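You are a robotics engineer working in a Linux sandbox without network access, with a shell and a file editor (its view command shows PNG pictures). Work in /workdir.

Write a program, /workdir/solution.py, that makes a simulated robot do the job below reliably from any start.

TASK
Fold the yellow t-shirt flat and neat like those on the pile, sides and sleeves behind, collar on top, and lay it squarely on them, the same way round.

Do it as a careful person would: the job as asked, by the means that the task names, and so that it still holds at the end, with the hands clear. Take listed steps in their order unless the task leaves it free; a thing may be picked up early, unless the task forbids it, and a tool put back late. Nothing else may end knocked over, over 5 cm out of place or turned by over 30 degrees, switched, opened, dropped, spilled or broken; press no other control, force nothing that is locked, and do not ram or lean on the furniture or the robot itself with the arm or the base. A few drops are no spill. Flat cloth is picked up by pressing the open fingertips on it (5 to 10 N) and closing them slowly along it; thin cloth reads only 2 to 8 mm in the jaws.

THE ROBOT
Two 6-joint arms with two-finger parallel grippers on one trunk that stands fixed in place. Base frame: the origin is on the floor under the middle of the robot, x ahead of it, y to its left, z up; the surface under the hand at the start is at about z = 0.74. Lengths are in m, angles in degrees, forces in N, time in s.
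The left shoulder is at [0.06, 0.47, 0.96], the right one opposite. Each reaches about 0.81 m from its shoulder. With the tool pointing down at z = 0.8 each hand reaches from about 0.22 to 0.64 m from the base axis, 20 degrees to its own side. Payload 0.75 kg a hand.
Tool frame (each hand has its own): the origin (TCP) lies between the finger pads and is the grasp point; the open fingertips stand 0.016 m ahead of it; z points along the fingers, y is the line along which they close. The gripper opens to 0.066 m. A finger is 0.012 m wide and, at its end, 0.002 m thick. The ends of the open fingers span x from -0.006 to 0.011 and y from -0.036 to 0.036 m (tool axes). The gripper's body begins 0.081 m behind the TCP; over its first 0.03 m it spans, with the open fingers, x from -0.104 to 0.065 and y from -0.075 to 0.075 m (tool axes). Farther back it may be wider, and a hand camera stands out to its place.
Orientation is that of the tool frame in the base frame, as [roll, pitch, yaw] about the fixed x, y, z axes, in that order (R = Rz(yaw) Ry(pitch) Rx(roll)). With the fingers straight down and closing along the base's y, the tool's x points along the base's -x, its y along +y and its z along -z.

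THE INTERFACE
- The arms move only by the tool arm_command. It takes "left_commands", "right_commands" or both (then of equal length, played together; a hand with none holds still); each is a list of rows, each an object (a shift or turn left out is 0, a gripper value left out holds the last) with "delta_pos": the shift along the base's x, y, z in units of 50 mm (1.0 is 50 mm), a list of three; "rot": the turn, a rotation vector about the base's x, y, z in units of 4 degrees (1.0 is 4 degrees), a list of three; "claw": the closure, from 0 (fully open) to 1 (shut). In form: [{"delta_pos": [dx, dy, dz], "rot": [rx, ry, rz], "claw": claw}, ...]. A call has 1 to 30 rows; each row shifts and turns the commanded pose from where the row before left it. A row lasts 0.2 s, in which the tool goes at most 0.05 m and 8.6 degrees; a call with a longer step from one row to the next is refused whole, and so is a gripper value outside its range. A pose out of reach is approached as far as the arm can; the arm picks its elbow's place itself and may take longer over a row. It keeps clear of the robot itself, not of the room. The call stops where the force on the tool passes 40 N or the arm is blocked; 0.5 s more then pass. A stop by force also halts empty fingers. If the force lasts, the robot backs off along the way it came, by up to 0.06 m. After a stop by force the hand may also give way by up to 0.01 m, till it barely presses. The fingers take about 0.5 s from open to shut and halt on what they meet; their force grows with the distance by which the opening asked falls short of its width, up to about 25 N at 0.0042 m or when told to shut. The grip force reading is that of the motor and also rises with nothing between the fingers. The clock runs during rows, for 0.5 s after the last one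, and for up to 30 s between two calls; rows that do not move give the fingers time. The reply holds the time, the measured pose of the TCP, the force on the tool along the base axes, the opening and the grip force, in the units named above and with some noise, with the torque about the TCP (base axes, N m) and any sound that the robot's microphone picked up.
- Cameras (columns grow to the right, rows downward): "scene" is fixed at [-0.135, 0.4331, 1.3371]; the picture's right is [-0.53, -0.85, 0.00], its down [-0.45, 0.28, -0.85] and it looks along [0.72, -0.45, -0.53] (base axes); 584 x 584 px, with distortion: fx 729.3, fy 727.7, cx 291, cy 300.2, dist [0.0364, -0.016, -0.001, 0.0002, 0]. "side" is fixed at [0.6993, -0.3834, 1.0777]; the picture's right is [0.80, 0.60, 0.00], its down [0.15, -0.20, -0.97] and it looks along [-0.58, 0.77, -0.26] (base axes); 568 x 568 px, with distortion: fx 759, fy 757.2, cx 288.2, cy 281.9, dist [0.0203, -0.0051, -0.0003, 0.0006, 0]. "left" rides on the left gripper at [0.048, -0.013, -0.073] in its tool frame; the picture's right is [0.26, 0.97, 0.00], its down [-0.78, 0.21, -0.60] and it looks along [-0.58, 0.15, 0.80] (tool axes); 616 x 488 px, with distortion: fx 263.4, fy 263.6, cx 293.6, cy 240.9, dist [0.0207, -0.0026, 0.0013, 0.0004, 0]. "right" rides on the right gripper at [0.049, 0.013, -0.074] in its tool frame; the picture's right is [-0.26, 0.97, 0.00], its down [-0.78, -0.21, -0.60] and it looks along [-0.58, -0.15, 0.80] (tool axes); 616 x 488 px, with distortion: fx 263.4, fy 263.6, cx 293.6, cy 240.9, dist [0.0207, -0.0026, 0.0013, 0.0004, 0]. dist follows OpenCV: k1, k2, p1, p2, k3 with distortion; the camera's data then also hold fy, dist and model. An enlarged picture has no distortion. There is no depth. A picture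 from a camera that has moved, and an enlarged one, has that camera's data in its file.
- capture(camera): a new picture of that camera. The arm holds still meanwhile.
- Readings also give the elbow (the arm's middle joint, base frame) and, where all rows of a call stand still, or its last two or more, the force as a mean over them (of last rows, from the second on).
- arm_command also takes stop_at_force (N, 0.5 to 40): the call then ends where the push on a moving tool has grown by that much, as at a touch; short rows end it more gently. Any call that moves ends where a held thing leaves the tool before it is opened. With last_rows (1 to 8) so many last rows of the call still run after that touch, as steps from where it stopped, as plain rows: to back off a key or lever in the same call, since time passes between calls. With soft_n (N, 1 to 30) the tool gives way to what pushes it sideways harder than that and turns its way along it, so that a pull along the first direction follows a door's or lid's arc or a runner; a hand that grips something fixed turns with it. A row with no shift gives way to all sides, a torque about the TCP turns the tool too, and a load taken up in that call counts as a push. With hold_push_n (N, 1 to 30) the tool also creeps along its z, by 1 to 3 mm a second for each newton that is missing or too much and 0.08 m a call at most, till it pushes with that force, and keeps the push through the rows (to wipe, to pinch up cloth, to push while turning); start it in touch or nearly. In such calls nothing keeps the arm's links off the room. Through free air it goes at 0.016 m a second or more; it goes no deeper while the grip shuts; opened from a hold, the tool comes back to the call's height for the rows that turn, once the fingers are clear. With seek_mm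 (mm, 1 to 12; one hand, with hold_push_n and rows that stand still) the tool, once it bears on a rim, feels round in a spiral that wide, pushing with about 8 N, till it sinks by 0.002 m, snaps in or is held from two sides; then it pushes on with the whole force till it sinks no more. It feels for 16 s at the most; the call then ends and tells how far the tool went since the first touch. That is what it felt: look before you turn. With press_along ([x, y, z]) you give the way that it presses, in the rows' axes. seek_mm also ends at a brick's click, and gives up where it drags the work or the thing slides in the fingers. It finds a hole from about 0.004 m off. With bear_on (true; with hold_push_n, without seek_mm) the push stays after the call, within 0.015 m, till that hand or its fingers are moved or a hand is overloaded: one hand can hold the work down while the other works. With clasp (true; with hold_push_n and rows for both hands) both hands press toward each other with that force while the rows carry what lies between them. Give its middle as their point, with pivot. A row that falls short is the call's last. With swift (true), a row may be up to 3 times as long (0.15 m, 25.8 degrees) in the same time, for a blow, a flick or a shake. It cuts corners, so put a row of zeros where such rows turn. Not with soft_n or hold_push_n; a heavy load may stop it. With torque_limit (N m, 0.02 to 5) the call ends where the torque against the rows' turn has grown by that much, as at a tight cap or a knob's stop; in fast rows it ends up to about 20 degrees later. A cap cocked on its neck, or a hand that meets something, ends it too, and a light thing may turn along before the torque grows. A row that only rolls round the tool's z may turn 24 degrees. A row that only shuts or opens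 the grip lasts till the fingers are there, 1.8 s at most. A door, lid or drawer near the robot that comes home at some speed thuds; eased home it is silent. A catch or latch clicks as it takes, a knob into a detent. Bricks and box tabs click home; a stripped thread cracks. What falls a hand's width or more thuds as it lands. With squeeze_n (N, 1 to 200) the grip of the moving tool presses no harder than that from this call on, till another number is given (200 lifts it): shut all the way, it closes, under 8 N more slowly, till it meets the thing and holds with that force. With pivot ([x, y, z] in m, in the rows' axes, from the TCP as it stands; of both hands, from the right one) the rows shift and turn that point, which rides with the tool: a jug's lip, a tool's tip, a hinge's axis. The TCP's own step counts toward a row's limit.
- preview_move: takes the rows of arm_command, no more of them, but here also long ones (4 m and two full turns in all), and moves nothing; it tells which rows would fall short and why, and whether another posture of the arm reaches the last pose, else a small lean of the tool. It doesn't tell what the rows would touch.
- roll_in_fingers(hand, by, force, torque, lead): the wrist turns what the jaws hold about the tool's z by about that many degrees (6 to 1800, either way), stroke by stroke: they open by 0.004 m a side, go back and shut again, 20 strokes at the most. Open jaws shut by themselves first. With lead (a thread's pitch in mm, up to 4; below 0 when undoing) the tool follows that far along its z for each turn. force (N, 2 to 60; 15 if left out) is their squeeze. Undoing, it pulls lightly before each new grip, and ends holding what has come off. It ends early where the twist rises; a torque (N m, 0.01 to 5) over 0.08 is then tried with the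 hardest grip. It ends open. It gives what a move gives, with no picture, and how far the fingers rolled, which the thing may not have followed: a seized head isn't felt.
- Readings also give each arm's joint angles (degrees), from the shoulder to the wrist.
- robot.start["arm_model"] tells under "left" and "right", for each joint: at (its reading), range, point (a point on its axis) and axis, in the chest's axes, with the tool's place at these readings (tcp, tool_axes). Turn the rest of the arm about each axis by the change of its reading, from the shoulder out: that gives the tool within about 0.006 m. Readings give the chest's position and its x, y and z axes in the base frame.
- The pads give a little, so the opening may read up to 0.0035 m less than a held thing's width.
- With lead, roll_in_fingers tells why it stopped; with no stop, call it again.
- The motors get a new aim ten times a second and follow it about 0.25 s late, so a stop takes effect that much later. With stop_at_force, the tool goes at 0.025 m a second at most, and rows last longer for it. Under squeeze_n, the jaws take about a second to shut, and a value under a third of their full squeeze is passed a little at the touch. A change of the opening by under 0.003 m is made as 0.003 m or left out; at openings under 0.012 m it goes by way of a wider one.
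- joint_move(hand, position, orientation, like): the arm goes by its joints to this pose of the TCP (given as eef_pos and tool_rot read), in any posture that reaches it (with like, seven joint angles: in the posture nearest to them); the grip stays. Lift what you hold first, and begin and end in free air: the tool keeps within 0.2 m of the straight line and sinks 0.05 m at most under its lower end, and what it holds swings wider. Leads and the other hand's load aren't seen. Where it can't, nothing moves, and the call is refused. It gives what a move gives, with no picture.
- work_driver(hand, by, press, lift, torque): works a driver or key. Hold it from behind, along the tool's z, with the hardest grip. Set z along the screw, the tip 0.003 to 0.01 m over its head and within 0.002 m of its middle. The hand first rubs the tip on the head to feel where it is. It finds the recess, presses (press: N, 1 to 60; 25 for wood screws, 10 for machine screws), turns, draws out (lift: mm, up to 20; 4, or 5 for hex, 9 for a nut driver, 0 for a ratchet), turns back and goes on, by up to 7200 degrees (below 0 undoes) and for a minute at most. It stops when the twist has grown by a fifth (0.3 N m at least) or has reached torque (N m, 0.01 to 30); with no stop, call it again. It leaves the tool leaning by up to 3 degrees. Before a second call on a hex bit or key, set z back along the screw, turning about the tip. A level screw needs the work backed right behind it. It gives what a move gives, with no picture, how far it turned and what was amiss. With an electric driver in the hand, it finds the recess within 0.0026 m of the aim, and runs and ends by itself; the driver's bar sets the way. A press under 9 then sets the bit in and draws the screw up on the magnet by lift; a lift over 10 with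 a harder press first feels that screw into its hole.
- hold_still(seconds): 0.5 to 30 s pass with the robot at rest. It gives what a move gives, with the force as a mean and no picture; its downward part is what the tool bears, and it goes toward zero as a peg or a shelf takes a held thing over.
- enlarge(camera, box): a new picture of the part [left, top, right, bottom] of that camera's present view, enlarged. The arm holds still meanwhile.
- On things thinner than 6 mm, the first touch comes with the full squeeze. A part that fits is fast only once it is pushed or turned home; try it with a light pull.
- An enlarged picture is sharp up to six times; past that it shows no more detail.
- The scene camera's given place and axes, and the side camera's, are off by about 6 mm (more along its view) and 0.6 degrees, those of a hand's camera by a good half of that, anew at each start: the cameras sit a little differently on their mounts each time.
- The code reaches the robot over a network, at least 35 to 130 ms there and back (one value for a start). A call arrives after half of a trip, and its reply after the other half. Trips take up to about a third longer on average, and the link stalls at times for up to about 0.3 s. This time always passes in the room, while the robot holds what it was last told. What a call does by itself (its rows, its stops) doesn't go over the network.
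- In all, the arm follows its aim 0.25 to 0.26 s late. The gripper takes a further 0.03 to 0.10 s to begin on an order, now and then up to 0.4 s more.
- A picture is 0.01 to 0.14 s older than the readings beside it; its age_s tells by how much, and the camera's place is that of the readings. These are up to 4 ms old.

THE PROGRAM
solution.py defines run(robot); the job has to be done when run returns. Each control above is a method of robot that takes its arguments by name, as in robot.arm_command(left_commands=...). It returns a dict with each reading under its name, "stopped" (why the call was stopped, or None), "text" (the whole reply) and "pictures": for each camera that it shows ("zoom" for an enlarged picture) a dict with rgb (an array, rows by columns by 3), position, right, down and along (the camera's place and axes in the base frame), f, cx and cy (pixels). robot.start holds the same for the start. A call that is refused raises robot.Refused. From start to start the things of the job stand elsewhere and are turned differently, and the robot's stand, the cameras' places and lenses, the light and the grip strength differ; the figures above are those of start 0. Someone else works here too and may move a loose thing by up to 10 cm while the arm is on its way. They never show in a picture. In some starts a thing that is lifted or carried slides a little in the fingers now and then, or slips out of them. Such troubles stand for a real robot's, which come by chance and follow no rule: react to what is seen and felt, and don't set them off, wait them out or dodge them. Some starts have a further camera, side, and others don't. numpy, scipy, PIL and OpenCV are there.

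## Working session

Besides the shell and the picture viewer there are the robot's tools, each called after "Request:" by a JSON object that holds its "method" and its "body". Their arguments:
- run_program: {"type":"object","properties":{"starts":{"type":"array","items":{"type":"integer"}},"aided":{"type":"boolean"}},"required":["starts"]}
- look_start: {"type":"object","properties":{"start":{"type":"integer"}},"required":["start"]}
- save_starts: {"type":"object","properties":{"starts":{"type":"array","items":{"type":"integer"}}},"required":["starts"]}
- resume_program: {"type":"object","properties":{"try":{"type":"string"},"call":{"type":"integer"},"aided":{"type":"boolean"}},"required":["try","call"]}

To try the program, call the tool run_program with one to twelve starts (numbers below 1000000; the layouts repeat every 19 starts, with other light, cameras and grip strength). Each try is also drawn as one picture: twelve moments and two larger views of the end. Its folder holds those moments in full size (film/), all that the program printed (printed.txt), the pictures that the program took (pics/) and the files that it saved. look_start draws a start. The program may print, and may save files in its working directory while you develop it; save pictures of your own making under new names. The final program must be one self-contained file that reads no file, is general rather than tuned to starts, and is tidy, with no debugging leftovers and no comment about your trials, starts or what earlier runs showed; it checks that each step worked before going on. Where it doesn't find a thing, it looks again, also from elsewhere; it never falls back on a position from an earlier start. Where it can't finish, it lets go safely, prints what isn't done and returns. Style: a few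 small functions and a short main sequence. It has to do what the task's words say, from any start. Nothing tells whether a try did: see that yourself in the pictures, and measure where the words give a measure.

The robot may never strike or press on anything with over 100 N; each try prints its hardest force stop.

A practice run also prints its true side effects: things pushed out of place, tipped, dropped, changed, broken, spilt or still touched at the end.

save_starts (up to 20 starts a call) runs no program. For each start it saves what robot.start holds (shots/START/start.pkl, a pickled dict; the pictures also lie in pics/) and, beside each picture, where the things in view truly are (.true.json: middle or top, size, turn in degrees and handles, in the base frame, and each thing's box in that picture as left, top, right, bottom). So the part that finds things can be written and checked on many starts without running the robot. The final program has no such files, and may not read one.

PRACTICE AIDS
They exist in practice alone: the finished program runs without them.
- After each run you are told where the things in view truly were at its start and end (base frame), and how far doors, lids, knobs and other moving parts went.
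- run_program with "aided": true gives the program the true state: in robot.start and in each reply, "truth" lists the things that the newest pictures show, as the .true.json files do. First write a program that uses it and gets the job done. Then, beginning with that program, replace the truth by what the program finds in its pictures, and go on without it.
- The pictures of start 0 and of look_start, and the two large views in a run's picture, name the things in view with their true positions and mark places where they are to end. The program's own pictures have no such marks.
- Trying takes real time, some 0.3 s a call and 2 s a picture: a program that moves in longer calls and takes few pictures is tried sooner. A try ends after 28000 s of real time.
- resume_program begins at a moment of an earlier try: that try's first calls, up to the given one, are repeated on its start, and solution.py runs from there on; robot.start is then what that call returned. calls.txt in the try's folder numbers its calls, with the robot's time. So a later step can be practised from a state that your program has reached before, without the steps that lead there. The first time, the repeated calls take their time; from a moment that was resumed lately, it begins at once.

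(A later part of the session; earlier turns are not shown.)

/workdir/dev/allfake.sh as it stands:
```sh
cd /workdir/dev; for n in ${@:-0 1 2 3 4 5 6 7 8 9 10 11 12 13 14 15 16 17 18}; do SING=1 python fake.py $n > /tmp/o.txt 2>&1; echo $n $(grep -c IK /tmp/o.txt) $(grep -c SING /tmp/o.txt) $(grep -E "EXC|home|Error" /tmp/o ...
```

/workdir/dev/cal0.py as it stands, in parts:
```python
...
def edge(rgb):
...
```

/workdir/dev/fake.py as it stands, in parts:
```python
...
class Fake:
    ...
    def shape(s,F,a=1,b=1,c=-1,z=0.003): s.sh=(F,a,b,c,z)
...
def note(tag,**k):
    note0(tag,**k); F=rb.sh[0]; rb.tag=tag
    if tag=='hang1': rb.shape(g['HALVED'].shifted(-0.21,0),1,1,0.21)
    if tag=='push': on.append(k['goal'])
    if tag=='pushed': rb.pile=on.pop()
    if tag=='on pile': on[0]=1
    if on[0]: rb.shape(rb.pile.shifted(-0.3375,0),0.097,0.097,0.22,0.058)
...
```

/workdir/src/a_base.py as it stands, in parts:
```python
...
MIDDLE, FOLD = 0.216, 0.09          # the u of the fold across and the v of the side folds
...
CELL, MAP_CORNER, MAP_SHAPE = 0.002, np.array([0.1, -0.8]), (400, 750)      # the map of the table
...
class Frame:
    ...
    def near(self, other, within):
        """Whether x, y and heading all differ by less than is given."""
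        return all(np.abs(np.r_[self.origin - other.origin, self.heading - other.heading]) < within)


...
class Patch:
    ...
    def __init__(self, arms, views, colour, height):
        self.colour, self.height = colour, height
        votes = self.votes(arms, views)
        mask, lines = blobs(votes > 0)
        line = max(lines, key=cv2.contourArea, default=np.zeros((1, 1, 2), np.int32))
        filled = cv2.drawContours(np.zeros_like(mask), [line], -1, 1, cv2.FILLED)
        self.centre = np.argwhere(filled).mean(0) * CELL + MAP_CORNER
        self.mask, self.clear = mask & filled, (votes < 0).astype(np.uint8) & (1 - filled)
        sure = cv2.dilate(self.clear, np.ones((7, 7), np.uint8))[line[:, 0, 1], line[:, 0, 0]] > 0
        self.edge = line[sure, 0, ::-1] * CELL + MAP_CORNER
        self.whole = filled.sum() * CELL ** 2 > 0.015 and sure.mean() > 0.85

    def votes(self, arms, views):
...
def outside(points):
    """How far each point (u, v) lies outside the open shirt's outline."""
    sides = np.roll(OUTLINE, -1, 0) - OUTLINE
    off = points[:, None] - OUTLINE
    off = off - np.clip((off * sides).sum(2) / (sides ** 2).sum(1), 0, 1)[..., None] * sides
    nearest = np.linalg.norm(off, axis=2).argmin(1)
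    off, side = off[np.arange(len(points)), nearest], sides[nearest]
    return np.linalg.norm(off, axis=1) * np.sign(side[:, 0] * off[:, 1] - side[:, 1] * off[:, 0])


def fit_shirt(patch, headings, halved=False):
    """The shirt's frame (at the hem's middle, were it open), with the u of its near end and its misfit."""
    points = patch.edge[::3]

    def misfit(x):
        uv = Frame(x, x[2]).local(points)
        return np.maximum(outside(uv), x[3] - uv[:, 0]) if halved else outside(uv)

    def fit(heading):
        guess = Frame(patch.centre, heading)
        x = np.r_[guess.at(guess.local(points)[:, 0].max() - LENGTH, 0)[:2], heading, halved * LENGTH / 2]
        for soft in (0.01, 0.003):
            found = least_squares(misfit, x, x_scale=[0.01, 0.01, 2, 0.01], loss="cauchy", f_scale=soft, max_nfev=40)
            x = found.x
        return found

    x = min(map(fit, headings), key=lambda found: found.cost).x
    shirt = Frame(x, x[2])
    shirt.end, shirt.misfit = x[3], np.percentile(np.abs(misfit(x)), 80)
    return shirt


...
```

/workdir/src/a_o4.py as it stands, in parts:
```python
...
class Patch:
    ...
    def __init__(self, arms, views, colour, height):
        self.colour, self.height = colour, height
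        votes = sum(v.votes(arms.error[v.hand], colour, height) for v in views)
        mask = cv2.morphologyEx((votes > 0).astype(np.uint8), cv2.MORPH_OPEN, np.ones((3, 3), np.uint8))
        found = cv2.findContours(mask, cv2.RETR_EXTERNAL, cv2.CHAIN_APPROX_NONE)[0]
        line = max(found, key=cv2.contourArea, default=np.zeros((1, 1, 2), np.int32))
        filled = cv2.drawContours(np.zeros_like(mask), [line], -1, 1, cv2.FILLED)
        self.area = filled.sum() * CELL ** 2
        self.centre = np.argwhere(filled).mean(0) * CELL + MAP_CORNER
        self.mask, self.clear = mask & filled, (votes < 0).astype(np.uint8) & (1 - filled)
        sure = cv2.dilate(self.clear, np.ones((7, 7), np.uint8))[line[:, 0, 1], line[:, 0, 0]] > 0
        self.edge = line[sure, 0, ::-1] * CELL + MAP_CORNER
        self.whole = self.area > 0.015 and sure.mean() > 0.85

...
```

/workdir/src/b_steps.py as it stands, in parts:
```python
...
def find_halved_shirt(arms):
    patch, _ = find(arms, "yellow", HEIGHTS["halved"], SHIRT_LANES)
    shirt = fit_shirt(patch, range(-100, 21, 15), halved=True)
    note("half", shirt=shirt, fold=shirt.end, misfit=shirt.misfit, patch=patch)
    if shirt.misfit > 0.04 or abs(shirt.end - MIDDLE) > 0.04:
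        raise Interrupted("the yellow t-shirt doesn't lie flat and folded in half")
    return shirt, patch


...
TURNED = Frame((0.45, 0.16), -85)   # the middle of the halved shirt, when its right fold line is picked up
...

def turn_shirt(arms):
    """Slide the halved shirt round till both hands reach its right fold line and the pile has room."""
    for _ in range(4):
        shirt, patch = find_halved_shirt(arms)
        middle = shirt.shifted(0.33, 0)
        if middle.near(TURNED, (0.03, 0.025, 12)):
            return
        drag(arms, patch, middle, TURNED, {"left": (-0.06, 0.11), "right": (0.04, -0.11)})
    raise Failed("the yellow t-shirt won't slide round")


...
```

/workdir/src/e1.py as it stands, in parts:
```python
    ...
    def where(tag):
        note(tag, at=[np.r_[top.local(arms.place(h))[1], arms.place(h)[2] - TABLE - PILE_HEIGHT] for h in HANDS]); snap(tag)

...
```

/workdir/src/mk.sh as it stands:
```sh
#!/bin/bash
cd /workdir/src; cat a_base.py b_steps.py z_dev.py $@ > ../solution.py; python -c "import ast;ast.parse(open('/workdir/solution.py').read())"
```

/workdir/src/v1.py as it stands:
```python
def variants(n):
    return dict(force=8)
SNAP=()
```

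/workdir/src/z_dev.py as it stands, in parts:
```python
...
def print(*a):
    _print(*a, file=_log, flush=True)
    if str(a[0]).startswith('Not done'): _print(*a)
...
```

```bash
cd /workdir; ls -d runs/*_start10; grep -l "left the tool" runs/*/log.txt; python - <<'E'
import glob,re,numpy as np
rows=[];mis=[]
for r in sorted(glob.glob('runs/0[34]*_*')):
    if int(r[5:8])<34 or r[5:8]=='045': continue
    try: L=open(r+'/log.txt').read()
    except: continue
    p=re.findall(r' (pinch|hang1|laid|hang2|on pile): widths=\[([^\]]*)\]',L)
    rows.append((r[5:],[(a,[round(1000*float(x),1) for x in b.split(',')]) for a,b in p]))
    mis+=[(float(m),float(f),r[5:]) for f,m in re.findall(r'half: .*fold=(\S+) misfit=(\S+)',L)]
for r,p in rows: print(r,' '.join('%s%s'%(a[0],b) for a,b in p).replace(', ',','))
mis.sort(); print(len(mis),mis[0],mis[len(mis)//2],mis[-8:]); f=sorted(m[1] for m in mis); print(f[:3],f[-3:])
E
```

```text
runs/020_start10
runs/026_start10
runs/027_start10
runs/028_start10
runs/029_start10
runs/030_start10
runs/031_start10
runs/031_start10/log.txt
034_start48 h[4.6,5.0] o[4.5,5.0]
035_start54 h[6.6,6.7] o[6.4,6.9]
036_start42 h[6.6,4.3] o[6.2,4.3]
037_start48 h[4.6,5.0] o[4.5,4.6]
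038_start54 h[6.4,6.7] o[6.2,6.9]
039_start54 h[6.4,6.7] o[6.2,6.9]
040_start48 h[4.6,4.8] o[4.5,4.8]
041_start42 h[6.6,4.3] o[6.2,4.3]
042_start58 p[5.9,6.8] h[3.2,3.4] p[6.8,6.5] h[6.2,6.1] o[6.0,6.0]
042_start59 p[6.1,6.5] h[3.2,3.0] p[8.2,6.5] h[7.4,6.1] o[7.2,5.3]
042_start60 p[6.8,2.2] p[6.8,4.5] h[3.2,4.3] p[6.1,7.0] h[4.7,6.5] o[4.3,6.5]
042_start61 p[3.2,3.2] h[3.2,3.2] p[6.6,6.3] h[4.9,5.3] o[4.6,4.9]
042_start62 p[3.2,4.0] h[3.2,3.7] p[6.1,6.3] h[5.7,5.3] o[5.6,5.1]
042_start63 p[5.9,3.9] h[3.1,3.4] p[6.7,5.9] h[6.2,5.6] o[5.3,5.3]
042_start64 p[5.3,2.9] h[2.9,2.9] p[6.3,6.5] h[5.3,6.0] o[5.1,5.4]
042_start67 p[6.5,5.7] h[3.2,3.0] p[7.7,8.3] h[7.0,7.5] o[6.7,7.5]
042_start70 p[3.9,3.5] h[3.9,3.1] p[7.0,7.4] h[6.2,6.6] o[6.2,6.2]
042_start72 p[6.4,3.9] h[3.2,3.5] p[3.9,6.2] h[3.5,5.3] o[3.2,5.1]
042_start74 p[5.7,5.7] h[3.2,2.9] p[6.5,6.5] h[6.3,6.1] o[6.1,5.0]
042_start75 p[6.5,3.1] h[2.9,2.9] p[4.8,6.5] h[4.3,5.3] o[4.1,5.0]
043_start105 p[6.2,2.7] h[3.1,2.7] p[7.0,6.6] h[6.6,6.2] o[6.6,6.2]
043_start59 p[6.3,5.7] h[3.0,3.0] p[7.6,4.7] h[6.7,4.4] o[6.5,4.2]
043_start62 p[3.2,4.3] h[3.0,4.0] p[6.1,6.1] h[4.6,5.0] o[4.6,4.8]
043_start76 p[3.7,3.4] h[3.7,3.1] p[4.1,6.8] h[3.7,6.5] o[3.1,6.5]
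043_start84 p[6.2,6.4] h[3.2,3.2] p[7.0,6.6] h[6.4,6.1] o[6.2,6.1]
043_start85 p[5.8,3.0] h[3.2,2.9] p[6.1,6.5] h[4.5,6.1] o[4.0,6.0]
043_start87 p[4.0,3.9] h[3.9,3.7] p[5.1,6.2] h[4.6,6.0] o[4.4,6.0]
043_start88 p[3.1,4.7] h[3.1,4.3] p[5.9,6.2] h[4.7,5.0] o[4.3,5.0]
043_start90 p[5.4,3.2] h[4.6,3.0] p[4.9,6.2] h[4.3,5.1] o[4.1,5.1]
043_start92 p[3.1,5.5] h[3.1,3.1] p[7.0,6.6] h[6.6,6.2] o[6.4,5.9]
043_start97 p[3.1,4.5] h[3.1,4.2] p[6.4,6.4] h[6.2,5.9] o[4.8,5.3]
043_start99 p[3.2,5.5] h[3.2,3.2] p[6.4,7.0] h[4.9,6.4] o[4.9,6.4]
044_start110 p[5.5,3.4] h[5.3,3.2] l[3.1,3.2] p[6.8,6.5] h[5.2,4.9] o[5.2,4.9]
044_start111 p[2.7,5.1] h[2.7,4.1] l[2.8,4.3] p[5.7,7.4] h[5.3,6.6] o[5.1,6.7]
044_start112 p[3.3,5.9] h[3.3,3.3] l[3.3,3.0] p[5.9,5.9] h[4.8,5.2] o[4.4,5.2]
044_start113 p[3.5,5.9] h[3.2,2.8] l[3.2,3.2] p[6.3,5.3] h[5.9,4.9] o[5.6,4.9]
044_start114 p[5.1,3.8] h[4.8,3.6] l[4.7,3.6] p[4.9,6.5] h[3.2,6.2] o[2.2,6.2]
044_start115 p[2.9,3.2] h[2.9,2.9] l[2.9,3.2] p[5.3,5.5] h[4.6,4.6] o[4.4,4.6]
044_start116 p[3.8,6.1] h[3.8,3.2] l[3.5,3.2] p[6.4,6.4] h[4.5,6.1] o[4.2,5.1]
044_start117 p[3.1,3.2] h[3.1,3.1] l[3.1,3.1] p[6.4,6.0] h[5.1,5.8] o[4.8,5.7]
044_start118 p[3.4,3.2] h[3.4,3.2] l[3.4,3.2] p[6.2,7.0] h[5.9,6.4] o[5.9,6.4]
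044_start119 p[4.8,3.6] h[4.5,3.3] l[4.5,3.3] p[4.8,6.9] h[4.2,6.6] o[4.2,6.6]
044_start120 p[4.1,4.1] h[4.1,3.7] l[4.1,4.1] p[5.2,7.0] h[4.4,6.3] o[4.4,6.3]
044_start121 p[3.1,4.2] h[2.9,4.1] l[2.9,4.1] p[7.0,6.4] h[6.4,6.0] o[6.1,5.0]
108 (0.0066, 0.2058, '042_start58') (0.0127, 0.2113, '042_start63') [(0.0239, 0.225, '044_start110'), (0.024, 0.225, '043_start92'), (0.0241, 0.2167, '044_start114'), (0.0244, 0.2157, '044_start112'), (0.0247, 0.223, '042_start67'), (0.0251, 0.225, '044_start121'), (0.0252, 0.225, '042_start67'), (0.0253, 0.2206, '042_start67')]
[0.2008, 0.2038, 0.2047] [0.225, 0.225, 0.225]
```

```bash
cd /workdir; for r in 044_start110 044_start121 042_start67 044_start114; do grep -h "half:" runs/$r/log.txt; echo; done; python - <<'E'
import cv2,glob,numpy as np
ims=[]
for r in ('044_start110','044_start121','044_start114','045_start2'):
    fs=sorted(glob.glob('runs/%s/map_*half.png'%r)); row=[cv2.resize(cv2.imread(f),(300,300)) for f in fs[-5:]]
    row+=[np.zeros((300,300,3),np.uint8)]*(5-len(row)); ims.append(np.hstack(row))
cv2.imwrite('pics/m.png',np.vstack(ims))
E
```

```text
#35 t38 half: shirt=(0.099 0.065 5.0) fold=0.225 misfit=0.0239
#56 t61 half: shirt=(0.399 0.475 -81.3) fold=0.2183 misfit=0.0197
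#114 t119 half: shirt=(0.409 0.477 -82.1) fold=0.2169 misfit=0.0191

#35 t39 half: shirt=(0.101 0.067 5.0) fold=0.225 misfit=0.0251
#55 t62 half: shirt=(0.440 0.486 -87.4) fold=0.2166 misfit=0.0203
#92 t99 half: shirt=(0.427 0.488 -84.4) fold=0.2244 misfit=0.0207

#35 t38 half: shirt=(0.105 0.075 5.0) fold=0.225 misfit=0.0252 area=0.0753
#57 t62 half: shirt=(0.408 0.480 -82.1) fold=0.2206 misfit=0.0253 area=0.0746
#97 t101 half: shirt=(0.387 0.479 -79.8) fold=0.223 misfit=0.0247 area=0.0745

#35 t38 half: shirt=(0.103 0.112 -2.3) fold=0.2147 misfit=0.0108
#55 t60 half: shirt=(0.394 0.485 -80.8) fold=0.2169 misfit=0.0232
#113 t118 half: shirt=(0.395 0.485 -80.9) fold=0.2167 misfit=0.0241
```

View /workdir/pics/m.png

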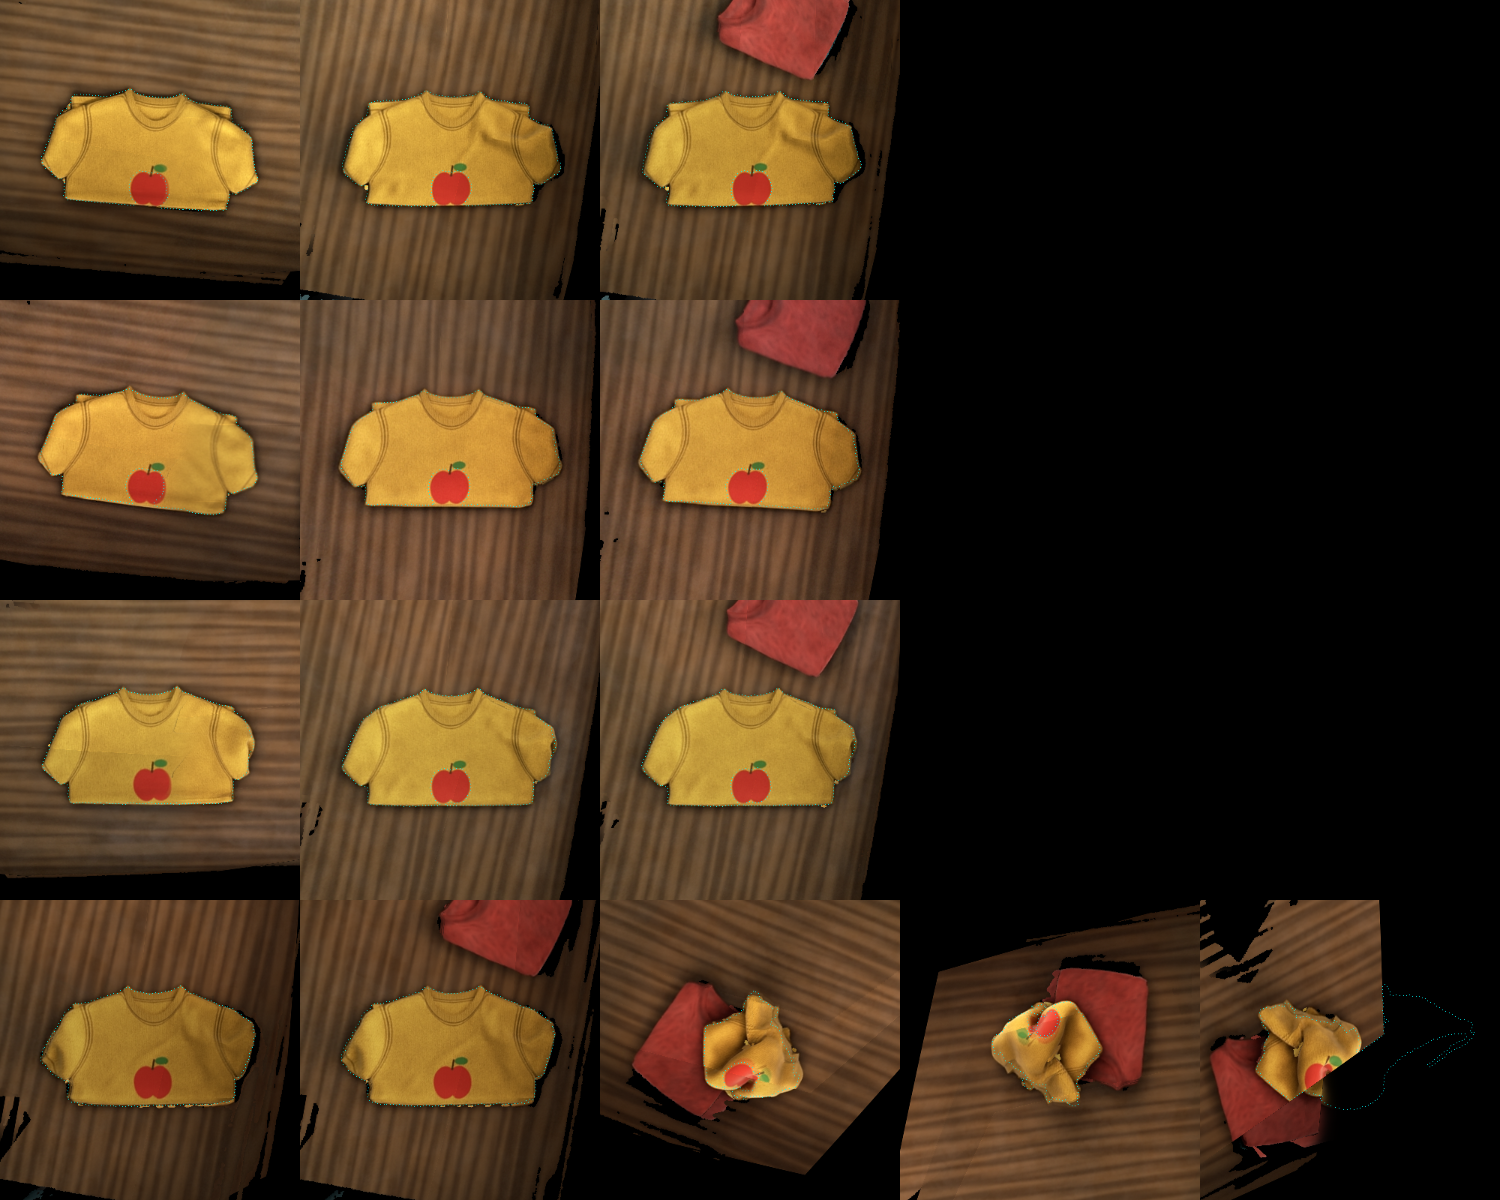

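```bash
cd /workdir; cat > dev/fitt.py <<'E'
import runpy,glob,cv2,numpy as np,sys,time,os
os.chdir('/tmp/fk')
g=runpy.run_path('/workdir/solution.py'); g=g['run'].__globals__
OUTLINE=g['OUTLINE']; old=g['outside']
def new(points):
    corners = OUTLINE @ [1, 1j]
    sides, off = np.roll(corners, -1) - corners, (points @ [1, 1j])[:, None] - corners
    distance = abs(off - np.clip((off / sides).real, 0, 1) * sides).min(1)
    inside = abs(np.angle((off - sides) * off.conj()).sum(1)) > np.pi
    return np.where(inside, -distance, distance)
P=np.random.default_rng(0).uniform([-0.05,-0.3],[0.5,0.3],(20000,2)); a,b=old(P),new(P); print('differ',(abs(a-b)>1e-9).sum(), P[abs(a-b)>1e-9][:8].round(3).tolist())
class Pt: pass
for f in sorted(glob.glob('/workdir/runs/04[345]_*/map_*half.png'))[::int(sys.argv[1])]:
    im=cv2.imread(f)[:,:,::-1]; m=g['sort_colours'](im,np.zeros(im.shape[:2],np.uint8))['yellow']==1
    m=cv2.morphologyEx(m.astype(np.uint8),cv2.MORPH_CLOSE,np.ones((3,3)))
    c=max(g['blobs'](m)[1],key=cv2.contourArea); p=Pt(); p.edge=0.3-c[:,0,::-1]*0.0015; p.centre=p.edge.mean(0)
    out=[]
    for fn in (old,new):
        g['outside']=fn; t=time.time(); r=[g['fit_shirt'](p,[h],halved=True) for h in (-14,-7,7,14)]
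        out.append(' '.join('%5.1f/%3.0f'%(s.heading,1000*s.end) for s in r)+' m%.0f %.1fs'%(1000*r[0].misfit,time.time()-t))
    print(f[14:-9],'area %.3f'%(cv2.contourArea(c)*0.0015**2),' | '.join(out))
E
python dev/fitt.py 2
```

```text
differ 277 [[0.288, -0.07], [0.264, -0.107], [0.277, -0.097], [0.286, -0.07], [0.293, -0.074], [0.267, -0.045], [0.27, -0.045], [0.262, -0.12]]
043_start105/map_04 area 0.077 -14.3/225  -8.3/225   7.0/225  10.5/223 m32 0.1s |  -2.4/213  -2.4/213  -2.4/213  -2.4/213 m19 0.1s
043_start105/map_19 area 0.076 -14.3/225  -8.6/225   7.1/225   3.2/229 m36 0.1s |   0.7/214   0.7/214   0.7/214   0.7/214 m19 0.1s
043_start59/map_05 area 0.083  -0.3/205  -0.3/205  -0.3/205  -0.3/205 m10 0.1s |  -0.3/205  -0.3/205  -0.3/205  -0.3/205 m10 0.1s
043_start62/map_04 area 0.084   0.1/203   0.1/203   0.1/203   0.1/203 m8 0.1s |   0.1/203   0.1/203   0.1/203   0.1/203 m8 0.1s
043_start62/map_27 area 0.084  -0.0/205  -0.0/205  -0.0/205  -0.0/205 m8 0.1s |  -0.0/205  -0.0/205  -0.0/205  -0.0/205 m8 0.1s
043_start76/map_05 area 0.077 -14.1/225  -7.3/225   7.1/225  14.0/225 m35 0.1s |   0.4/218   0.4/218   0.4/218   0.4/218 m19 0.1s
043_start84/map_04 area 0.075 -14.3/225  -7.3/225   7.0/225  10.6/225 m35 0.1s |  -0.1/218  -0.1/218  -0.1/218  -0.1/218 m21 0.1s
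043_start84/map_25 area 0.077 -14.1/225  -7.0/225   7.1/225  14.0/225 m35 0.1s |  -0.1/216  -0.1/216  -0.1/216  -0.1/216 m17 0.1s
043_start85/map_05 area 0.084  -0.2/208  -0.2/208  -0.2/208  -0.2/208 m6 0.1s |  -0.2/208  -0.2/208  -0.2/208  -0.2/208 m6 0.1s
043_start87/map_04 area 0.080   1.3/208   1.3/208   1.3/208   1.3/208 m12 0.2s |   1.3/208   1.3/208   1.3/208   1.3/208 m12 0.1s
043_start87/map_22 area 0.081   0.3/207   0.3/207   0.3/207   0.3/207 m13 0.1s |   0.3/207   0.3/207   0.3/207   0.3/207 m13 0.1s
043_start88/map_05 area 0.076 -15.2/225  -7.3/225   1.9/223  10.1/225 m36 0.1s |  -0.3/217  -0.3/217  -0.3/217  -0.3/217 m20 0.1s
043_start90/map_04 area 0.082   0.6/210   0.6/210   0.6/210   0.6/210 m10 0.1s |   0.6/210   0.6/210   0.6/210   0.6/210 m10 0.1s
043_start90/map_33 area 0.083   0.1/209   0.1/209   0.1/209   0.1/209 m8 0.1s |   0.1/209   0.1/209   0.1/209   0.1/209 m8 0.1s
043_start92/map_05 area 0.077 -14.4/225  -7.0/225   7.0/225   4.0/238 m34 0.1s |  -1.0/221  -1.0/221  -1.0/221  -1.0/221 m20 0.1s
043_start97/map_04 area 0.076 -14.0/225  -7.3/225   7.0/225  -4.9/232 m32 0.1s |  -3.2/217  -3.2/217  -3.2/217  -3.2/217 m20 0.1s
043_start97/map_29 area 0.076 -14.0/225  -7.3/225   7.1/225  14.0/225 m37 0.1s |   0.6/217   0.6/217   0.6/217   0.6/217 m20 0.1s
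043_start99/map_05 area 0.083  -0.2/209  -0.2/209  -0.2/209  -0.2/209 m8 0.1s |  -0.2/209  -0.2/209  -0.2/209  -0.2/209 m8 0.1s
044_start110/map_05 area 0.077 -14.0/225  -7.3/225   4.0/225   5.3/220 m29 0.1s |  -4.5/216  -4.5/216  -4.5/216  -4.5/216 m21 0.1s
044_start110/map_28 area 0.076 -14.0/225  -7.0/225   3.4/217  10.0/223 m37 0.1s |   1.0/217   1.0/217   1.0/217   1.0/217 m20 0.1s
044_start111/map_06 area 0.082   0.1/212   0.1/212   0.1/212   0.1/212 m11 0.1s |   0.1/212   0.1/212   0.1/212   0.1/212 m11 0.1s
044_start112/map_05 area 0.075 -14.3/225  -7.1/225   7.0/225  14.1/225 m36 0.1s |   0.0/214   0.0/214   0.0/214   0.0/214 m23 0.1s
044_start112/map_25 area 0.076 -14.3/225  -7.3/225   8.2/225  14.0/225 m37 0.1s |  -0.5/214  -0.5/214  -0.5/214  -0.5/214 m22 0.1s
044_start113/map_06 area 0.080   0.1/216   0.1/216   0.1/216   0.1/216 m12 0.1s |   0.1/216   0.1/216   0.1/216   0.1/216 m12 0.1s
044_start114/map_05 area 0.079  -0.0/214  -0.0/214  -0.0/214  -0.0/214 m11 0.1s |  -0.0/214  -0.0/214  -0.0/214  -0.0/214 m11 0.1s
044_start114/map_28 area 0.080   0.1/214   0.1/214   0.1/214   0.1/214 m9 0.1s |   0.1/214   0.1/214   0.1/214   0.1/214 m9 0.1s
044_start115/map_06 area 0.076 -14.3/225  -7.0/225   7.0/225   7.4/228 m37 0.1s |   0.3/218   0.3/218   0.3/218   0.3/218 m22 0.1s
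044_start116/map_05 area 0.082  -0.2/206  -0.2/206  -0.2/206  -0.2/206 m8 0.1s |  -0.2/206  -0.2/206  -0.2/206  -0.2/206 m8 0.1s
044_start116/map_30 area 0.083  -0.2/206  -0.2/206  -0.2/206  -0.2/206 m8 0.1s |  -0.2/206  -0.2/206  -0.2/206  -0.2/206 m8 0.1s
044_start117/map_06 area 0.082  -0.1/210  -0.1/210  -0.1/210  -0.1/210 m9 0.1s |  -0.1/210  -0.1/210  -0.1/210  -0.1/210 m9 0.1s
044_start118/map_05 area 0.082   0.2/210   0.2/210   0.2/210   0.2/210 m9 0.1s |   0.2/210   0.2/210   0.2/210   0.2/210 m9 0.1s
044_start118/map_27 area 0.084   0.1/210   0.1/210   0.0/210   0.1/210 m7 0.1s |   0.1/210   0.1/210   0.0/210   0.1/210 m7 0.1s
044_start119/map_06 area 0.083  -0.3/209  -0.3/209  -0.3/209  -0.2/209 m9 0.1s |  -0.3/209  -0.3/209  -0.3/209  -0.2/209 m9 0.1s
044_start120/map_05 area 0.081   0.3/209   0.3/209   0.3/209   0.3/209 m11 0.1s |   0.3/209   0.3/209   0.3/209   0.3/209 m11 0.1s
044_start120/map_31 area 0.081  -0.1/208  -0.1/208  -0.1/208  -0.1/208 m10 0.1s |  -0.1/208  -0.1/208  -0.1/208  -0.1/208 m10 0.1s
044_start121/map_06 area 0.077 -14.1/225  -7.0/225   7.0/225  14.0/225 m35 0.1s |  -0.4/216  -0.4/216  -0.4/216  -0.4/216 m18 0.1s
045_start2/map_05 area 0.081  -0.1/210  -0.1/210  -0.1/210  -0.1/210 m12 0.1s |  -0.1/210  -0.1/210  -0.1/210  -0.1/210 m12 0.1s
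045_start2/map_30 area 0.081  -0.3/210  -0.3/210  -0.3/210  -0.3/210 m11 0.1s |  -0.3/210  -0.3/210  -0.3/210  -0.3/210 m11 0.1s
045_start2/map_36 area 0.028 -36.3/251 -18.0/226  32.8/225  41.2/229 m32 0.1s | -37.8/273 -37.8/273  21.6/306  21.6/306 m43 0.1s
045_start3/map_05 area 0.080  -0.4/210  -0.4/210  -0.4/210  -0.4/210 m10 0.1s |  -0.4/210  -0.4/210  -0.4/210  -0.4/210 m10 0.1s
045_start3/map_28 area 0.081  -0.2/208  -0.2/208  -0.2/208  -0.2/208 m10 0.1s |  -0.2/208  -0.2/208  -0.2/208  -0.2/208 m10 0.1s
045_start3/map_35 area 0.026 -20.7/284   3.8/334   3.8/334   4.7/333 m28 0.2s | -20.5/283   3.8/334   3.8/334   4.7/333 m28 0.1s
045_start5/map_05 area 0.085   0.3/204   0.3/204   0.3/204   0.3/204 m7 0.1s |   0.3/204   0.3/204   0.3/204   0.3/204 m7 0.1s
045_start5/map_28 area 0.085   0.1/203   0.1/203   0.1/203   0.1/203 m8 0.1s |   0.1/203   0.1/203   0.1/203   0.1/203 m8 0.1s
045_start5/map_34 area 0.019   2.8/224   2.8/224  58.0/231  60.6/233 m45 0.2s |  -4.5/265 -53.6/270  35.2/343  35.2/343 m44 0.2s
```

```bash
cd /workdir; cp src/a_base.py src/a_o5.py; cp src/b_steps.py src/b_o5.py; python - <<'E'
s=open('src/a_base.py').read()
old=s[s.index('    sides = np.roll(OUTLINE, -1, 0) - OUTLINE'):s.index('def fit_shirt')]
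new='''    corners = OUTLINE @ [1, 1j]
    sides, off = np.roll(corners, -1) - corners, (points @ [1, 1j])[:, None] - corners
    distance = abs(off - np.clip((off / sides).real, 0, 1) * sides).min(1)
    encircled = abs(np.angle((off - sides) * off.conj()).sum(1)) > np.pi
    return np.where(encircled, -distance, distance)


'''
s=s.replace(old,new)
s=s.replace('''        self.whole = filled.sum() * CELL ** 2 > 0.015 and sure.mean() > 0.85
''','''        self.area = filled.sum() * CELL ** 2
        self.whole = self.area > 0.015 and sure.mean() > 0.85
''')
open('src/a_base.py','w').write(s)
s=open('src/b_steps.py').read()
s=s.replace('''fit_shirt(patch, range(-100, 21, 15), halved=True)
    note("half", shirt=shirt, fold=shirt.end, misfit=shirt.misfit, patch=patch)
    if shirt.misfit > 0.04 or abs(shirt.end - MIDDLE) > 0.04:''','''fit_shirt(patch, range(-100, 21, 20), halved=True)
    note("half", shirt=shirt, fold=shirt.end, misfit=shirt.misfit, area=patch.area, patch=patch)
    if patch.area < 0.06 or shirt.misfit > 0.04 or abs(shirt.end - MIDDLE) > 0.04:''')
s=s.replace('''def turn_shirt(arms):
    """Slide the halved shirt round till both hands reach its right fold line and the pile has room."""''','''def turn_shirt(arms, within=(0.03, 0.025, 12)):
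    """Slide the halved shirt round till both hands reach its right fold line and the pile has room."""''')
s=s.replace('''        if middle.near(TURNED, (0.03, 0.025, 12)):
            return
''','''        if middle.near(TURNED, within):
            return shirt, patch
''')
s=s.replace('''    shirt, patch = find_halved_shirt(arms)
    ends =''','''    shirt, patch = turn_shirt(arms, (0.045, 0.04, 18))
    ends =''')
open('src/b_steps.py','w').write(s)
E
diff src/b_o5.py src/b_steps.py; bash src/mk.sh v1.py; bash dev/allfake.sh 1 7 12; cat /tmp/fk/log.txt | head -8
```

```text
52,54c52,54
<     shirt = fit_shirt(patch, range(-100, 21, 15), halved=True)
<     note("half", shirt=shirt, fold=shirt.end, misfit=shirt.misfit, patch=patch)
<     if shirt.misfit > 0.04 or abs(shirt.end - MIDDLE) > 0.04:
---
>     shirt = fit_shirt(patch, range(-100, 21, 20), halved=True)
>     note("half", shirt=shirt, fold=shirt.end, misfit=shirt.misfit, area=patch.area, patch=patch)
>     if patch.area < 0.06 or shirt.misfit > 0.04 or abs(shirt.end - MIDDLE) > 0.04:
300c300
< def turn_shirt(arms):
---
> def turn_shirt(arms, within=(0.03, 0.025, 12)):
305,306c305,306
<         if middle.near(TURNED, (0.03, 0.025, 12)):
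<             return
---
>         if middle.near(TURNED, within):
>             return shirt, patch
321c321
<     shirt, patch = find_halved_shirt(arms)
---
>     shirt, patch = turn_shirt(arms, (0.045, 0.04, 18))
1 0 0 home miss [-0.005 0. ] 0 R(0,1)0.14/37 R(0,1)0.20/-49 | L(0,-1)0.10/30 R(0,-1)0.32/-0 R(0,1)0.07/-17
7 0 0 home miss [-0.002 0.001] -1 R(0,1)0.20/-24 | L(0,-1)0.06/9 R(0,-1)0.13/14
12 0 0 home miss [-0.002 0.001] -1 R(0,1)0.35/-37 | L(0,-1)0.06/7 R(0,-1)0.28/29
V {'force': 8}
#12 t7 open: shirt=(0.182 -0.039 -1.1) misfit=0.0015
   ERR [[0.0005,0.0005,0.0003,-0.0003,-0.0004,-0.0006,-0.0007,0.0001,-0.0001,0.0006],[0.0005,0.0011,0.001,0.0002,0.0004,0.0006,-0.0011,0.0002,-0.0002,-0.0]]
#18 t12 pinch: widths=[0.0045,0.0045] miss=[[0.0,0.0,0.012],[0.0,-0.0,0.012]]
#19 t15 hang1: widths=[0.0045,0.0045] z=[1.01,1.01]
#20 t18 laid: widths=[0.0045,0.0045]
#31 t27 half: shirt=(0.118 0.100 -0.1) fold=0.2116 misfit=0.0013 area=0.0898
#47 t44 half: shirt=(0.420 0.487 -85.0) fold=0.2122 misfit=0.0012 area=0.0895
```

Request:
{"method": "run_program", "body": {"starts": [122,123,124,125,126,127,128,129,130,131,132,133], "aided": true}}

```text
start 122: the program ran to its end; ended at 228 s after 191 calls; force stops 0; side effects: none; picture: runs/046_start122/film.png
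truly, at the start (base frame, m): yellow t-shirt middle [0.465, 0.096, 0.742], its own corners (two of the hem, then the upper outer ends) [[0.242, 0.273, 0.742], [0.226, -0.059, 0.742], [0.567, -0.162, 0.743], [0.592, 0.342, 0.743]], the middle of its top edge [0.668, 0.086, 0.742], 100% lying open; folded red t-shirt middle [0.384, -0.378, 0.771], turned -58.0 degrees; folded teal t-shirt middle [0.379, -0.379, 0.75], turned -61.0 degrees
truly, at the end (base frame, m): yellow t-shirt middle [0.384, -0.359, 0.793], its own corners (two of the hem, then the upper outer ends) [[0.454, -0.284, 0.785], [0.48, -0.342, 0.783], [0.404, -0.314, 0.79], [0.433, -0.384, 0.786]], the middle of its top edge [0.482, -0.304, 0.785], 29% lying open; folded red t-shirt middle [0.396, -0.361, 0.771], turned -61.0 degrees; folded teal t-shirt middle [0.392, -0.365, 0.75], turned -63.0 degrees

start 123: the program ran to its end; ended at 218 s after 191 calls; force stops 0; side effects: none; picture: runs/046_start123/film.png
truly, at the start (base frame, m): yellow t-shirt middle [0.438, -0.007, 0.742], its own corners (two of the hem, then the upper outer ends) [[0.207, 0.16, 0.742], [0.206, -0.173, 0.742], [0.552, -0.26, 0.743], [0.553, 0.245, 0.743]], the middle of its top edge [0.641, -0.008, 0.742], 100% lying open; folded red t-shirt middle [0.435, -0.484, 0.771], turned -84.0 degrees; folded teal t-shirt middle [0.436, -0.477, 0.75], turned -86.0 degrees
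truly, at the end (base frame, m): yellow t-shirt middle [0.427, -0.484, 0.792], its own corners (two of the hem, then the upper outer ends) [[0.523, -0.433, 0.783], [0.514, -0.484, 0.788], [0.442, -0.432, 0.791], [0.462, -0.511, 0.782]], the middle of its top edge [0.541, -0.473, 0.786], 29% lying open; folded red t-shirt middle [0.44, -0.485, 0.771], turned -82.0 degrees; folded teal t-shirt middle [0.442, -0.477, 0.75], turned -83.0 degrees

start 124: the program ran to its end; ended at 201 s after 172 calls; force stops 0; side effects: none; picture: runs/046_start124/film.png
truly, at the start (base frame, m): yellow t-shirt middle [0.424, 0.115, 0.742], its own corners (two of the hem, then the upper outer ends) [[0.181, 0.265, 0.742], [0.205, -0.067, 0.742], [0.557, -0.128, 0.743], [0.521, 0.375, 0.743]], the middle of its top edge [0.626, 0.13, 0.742], 100% lying open; folded red t-shirt middle [0.33, -0.399, 0.771], turned -86.0 degrees; folded teal t-shirt middle [0.331, -0.394, 0.75], turned -89.0 degrees
truly, at the end (base frame, m): yellow t-shirt middle [0.306, -0.418, 0.791], its own corners (two of the hem, then the upper outer ends) [[0.415, -0.388, 0.783], [0.392, -0.46, 0.793], [0.297, -0.364, 0.791], [0.358, -0.443, 0.783]], the middle of its top edge [0.414, -0.438, 0.792], 29% lying open; folded red t-shirt middle [0.328, -0.415, 0.771], turned -90.0 degrees; folded teal t-shirt middle [0.328, -0.412, 0.75], turned -90.0 degrees

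start 125: the program ran to its end; ended at 218 s after 184 calls; force stops 0; side effects: none; picture: runs/046_start125/film.png
truly, at the start (base frame, m): yellow t-shirt middle [0.497, 0.162, 0.742], its own corners (two of the hem, then the upper outer ends) [[0.273, 0.337, 0.742], [0.259, 0.005, 0.742], [0.602, -0.095, 0.743], [0.622, 0.409, 0.743]], the middle of its top edge [0.7, 0.153, 0.742], 100% lying open; folded red t-shirt middle [0.43, -0.306, 0.771], turned -72.0 degrees; folded teal t-shirt middle [0.428, -0.3, 0.75], turned -75.0 degrees
truly, at the end (base frame, m): yellow t-shirt middle [0.404, -0.306, 0.795], its own corners (two of the hem, then the upper outer ends) [[0.478, -0.302, 0.784], [0.484, -0.301, 0.786], [0.428, -0.258, 0.796], [0.439, -0.335, 0.783]], the middle of its top edge [0.519, -0.269, 0.784], 27% lying open; folded red t-shirt middle [0.426, -0.302, 0.771], turned -75.0 degrees; folded teal t-shirt middle [0.428, -0.298, 0.75], turned -75.0 degrees

start 126: the program ran to its end; ended at 206 s after 178 calls; force stops 0; side effects: none; picture: runs/046_start126/film.png
truly, at the start (base frame, m): yellow t-shirt middle [0.414, -0.043, 0.742], its own corners (two of the hem, then the upper outer ends) [[0.186, 0.128, 0.742], [0.179, -0.205, 0.742], [0.524, -0.298, 0.743], [0.534, 0.207, 0.743]], the middle of its top edge [0.617, -0.047, 0.742], 100% lying open
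truly, at the end (base frame, m): yellow t-shirt middle [0.43, -0.486, 0.792], its own corners (two of the hem, then the upper outer ends) [[0.513, -0.431, 0.783], [0.52, -0.482, 0.783], [0.435, -0.438, 0.791], [0.483, -0.506, 0.783]], the middle of its top edge [0.545, -0.464, 0.783], 30% lying open; folded red t-shirt middle [0.44, -0.475, 0.771], turned -74.0 degrees; folded teal t-shirt middle [0.439, -0.471, 0.75], turned -74.0 degrees

start 127: the program ran to its end; ended at 215 s after 186 calls; force stops 0; side effects: none; picture: runs/046_start127/film.png
truly, at the start (base frame, m): yellow t-shirt middle [0.442, -0.027, 0.742], its own corners (two of the hem, then the upper outer ends) [[0.217, 0.148, 0.742], [0.204, -0.185, 0.742], [0.547, -0.284, 0.743], [0.567, 0.22, 0.743]], the middle of its top edge [0.645, -0.035, 0.742], 100% lying open; folded red t-shirt middle [0.425, -0.459, 0.771], turned -99.0 degrees; folded teal t-shirt middle [0.423, -0.46, 0.75], turned -102.0 degrees
truly, at the end (base frame, m): yellow t-shirt middle [0.414, -0.457, 0.792], its own corners (two of the hem, then the upper outer ends) [[0.526, -0.438, 0.783], [0.501, -0.484, 0.783], [0.438, -0.411, 0.791], [0.447, -0.496, 0.782]], the middle of its top edge [0.527, -0.474, 0.793], 28% lying open; folded red t-shirt middle [0.427, -0.455, 0.771], turned -98.0 degrees; folded teal t-shirt middle [0.428, -0.46, 0.75], turned -98.0 degrees

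start 128: the program ran to its end; ended at 252 s after 230 calls; force stops 0; side effects: none; picture: runs/046_start128/film.png
truly, at the start (base frame, m): yellow t-shirt middle [0.443, 0.045, 0.742], its own corners (two of the hem, then the upper outer ends) [[0.223, 0.226, 0.742], [0.202, -0.106, 0.742], [0.542, -0.214, 0.743], [0.574, 0.29, 0.743]], the middle of its top edge [0.646, 0.033, 0.742], 100% lying open; folded red t-shirt middle [0.423, -0.443, 0.771], turned -114.0 degrees; folded teal t-shirt middle [0.421, -0.434, 0.75], turned -117.0 degrees
truly, at the end (base frame, m): yellow t-shirt middle [0.423, -0.441, 0.793], its own corners (two of the hem, then the upper outer ends) [[0.511, -0.46, 0.783], [0.497, -0.487, 0.783], [0.463, -0.405, 0.791], [0.432, -0.488, 0.782]], the middle of its top edge [0.53, -0.485, 0.783], 29% lying open; folded red t-shirt middle [0.427, -0.444, 0.771], turned -110.0 degrees; folded teal t-shirt middle [0.432, -0.451, 0.75], turned -109.0 degrees

start 129: the program ran to its end; ended at 235 s after 206 calls; force stops 0; side effects: none; picture: runs/046_start129/film.png
truly, at the start (base frame, m): yellow t-shirt middle [0.47, -0.056, 0.742], its own corners (two of the hem, then the upper outer ends) [[0.194, 0.017, 0.742], [0.313, -0.294, 0.742], [0.667, -0.25, 0.743], [0.486, 0.221, 0.743]], the middle of its top edge [0.659, 0.017, 0.742], 100% lying open; folded red t-shirt middle [0.5, -0.512, 0.771], turned -97.0 degrees; folded teal t-shirt middle [0.498, -0.514, 0.75], turned -99.0 degrees
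truly, at the end (base frame, m): yellow t-shirt middle [0.474, -0.519, 0.793], its own corners (two of the hem, then the upper outer ends) [[0.578, -0.486, 0.783], [0.555, -0.542, 0.783], [0.494, -0.475, 0.796], [0.52, -0.552, 0.782]], the middle of its top edge [0.59, -0.539, 0.785], 30% lying open; folded red t-shirt middle [0.484, -0.521, 0.771], turned -95.0 degrees; folded teal t-shirt middle [0.485, -0.522, 0.75], turned -94.0 degrees

start 130: the program ran to its end; ended at 237 s after 196 calls; force stops 0; side effects: none; picture: runs/046_start130/film.png
truly, at the start (base frame, m): yellow t-shirt middle [0.464, -0.076, 0.742], its own corners (two of the hem, then the upper outer ends) [[0.248, 0.11, 0.742], [0.219, -0.222, 0.742], [0.557, -0.337, 0.743], [0.6, 0.166, 0.743]], the middle of its top edge [0.666, -0.093, 0.742], 100% lying open; folded red t-shirt middle [0.445, -0.492, 0.771], turned -79.0 degrees; folded teal t-shirt middle [0.445, -0.482, 0.75], turned -81.0 degrees
truly, at the end (base frame, m): yellow t-shirt middle [0.438, -0.498, 0.793], its own corners (two of the hem, then the upper outer ends) [[0.549, -0.416, 0.772], [0.524, -0.5, 0.783], [0.444, -0.448, 0.791], [0.498, -0.523, 0.783]], the middle of its top edge [0.546, -0.499, 0.788], 27% lying open; folded red t-shirt middle [0.447, -0.505, 0.771], turned -82.0 degrees; folded teal t-shirt middle [0.448, -0.495, 0.75], turned -83.0 degrees
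Not done: pat flat (the yellow t-shirt doesn't lie squarely on the pile).
Not done: the yellow t-shirt doesn't lie neatly folded on the pile.

start 131: the program ran to its end; ended at 234 s after 210 calls; force stops 0; side effects: none; picture: runs/046_start131/film.png
truly, at the start (base frame, m): yellow t-shirt middle [0.469, 0.026, 0.742], its own corners (two of the hem, then the upper outer ends) [[0.316, 0.268, 0.742], [0.192, -0.041, 0.742], [0.48, -0.25, 0.743], [0.67, 0.217, 0.743]], the middle of its top edge [0.657, -0.05, 0.742], 100% lying open; folded red t-shirt middle [0.502, -0.394, 0.771], turned -76.0 degrees; folded teal t-shirt middle [0.501, -0.385, 0.75], turned -79.0 degrees
truly, at the end (base frame, m): yellow t-shirt middle [0.493, -0.39, 0.793], its own corners (two of the hem, then the upper outer ends) [[0.588, -0.344, 0.783], [0.578, -0.383, 0.783], [0.507, -0.348, 0.791], [0.523, -0.417, 0.782]], the middle of its top edge [0.599, -0.358, 0.783], 28% lying open; folded red t-shirt middle [0.505, -0.386, 0.771], turned -79.0 degrees; folded teal t-shirt middle [0.505, -0.381, 0.75], turned -79.0 degrees

start 132: the program ran to its end; ended at 294 s after 267 calls; force stops 0; side effects: none; picture: runs/046_start132/film.png
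truly, at the start (base frame, m): yellow t-shirt middle [0.468, 0.099, 0.742], its own corners (two of the hem, then the upper outer ends) [[0.227, 0.251, 0.742], [0.247, -0.081, 0.742], [0.598, -0.145, 0.743], [0.566, 0.358, 0.743]], the middle of its top edge [0.671, 0.112, 0.742], 100% lying open; folded red t-shirt middle [0.563, -0.354, 0.771], turned -114.0 degrees; folded teal t-shirt middle [0.561, -0.345, 0.75], turned -117.0 degrees
truly, at the end (base frame, m): yellow t-shirt middle [0.54, -0.344, 0.793], its own corners (two of the hem, then the upper outer ends) [[0.63, -0.367, 0.783], [0.604, -0.394, 0.784], [0.576, -0.318, 0.791], [0.555, -0.383, 0.783]], the middle of its top edge [0.649, -0.383, 0.783], 29% lying open; folded red t-shirt middle [0.554, -0.345, 0.771], turned -114.0 degrees; folded teal t-shirt middle [0.552, -0.348, 0.75], turned -113.0 degrees

start 133: the program ran to its end; ended at 239 s after 210 calls; force stops 0; side effects: none; picture: runs/046_start133/film.png
truly, at the start (base frame, m): yellow t-shirt middle [0.449, 0.121, 0.742], its own corners (two of the hem, then the upper outer ends) [[0.229, 0.302, 0.742], [0.207, -0.03, 0.742], [0.547, -0.139, 0.743], [0.58, 0.365, 0.743]], the middle of its top edge [0.652, 0.107, 0.742], 100% lying open
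truly, at the end (base frame, m): yellow t-shirt middle [0.498, -0.359, 0.792], its own corners (two of the hem, then the upper outer ends) [[0.596, -0.331, 0.783], [0.598, -0.384, 0.783], [0.525, -0.308, 0.791], [0.53, -0.394, 0.783]], the middle of its top edge [0.612, -0.364, 0.792], 28% lying open; folded red t-shirt middle [0.511, -0.362, 0.771], turned -89.0 degrees; folded teal t-shirt middle [0.513, -0.36, 0.75], turned -90.0 degrees
```

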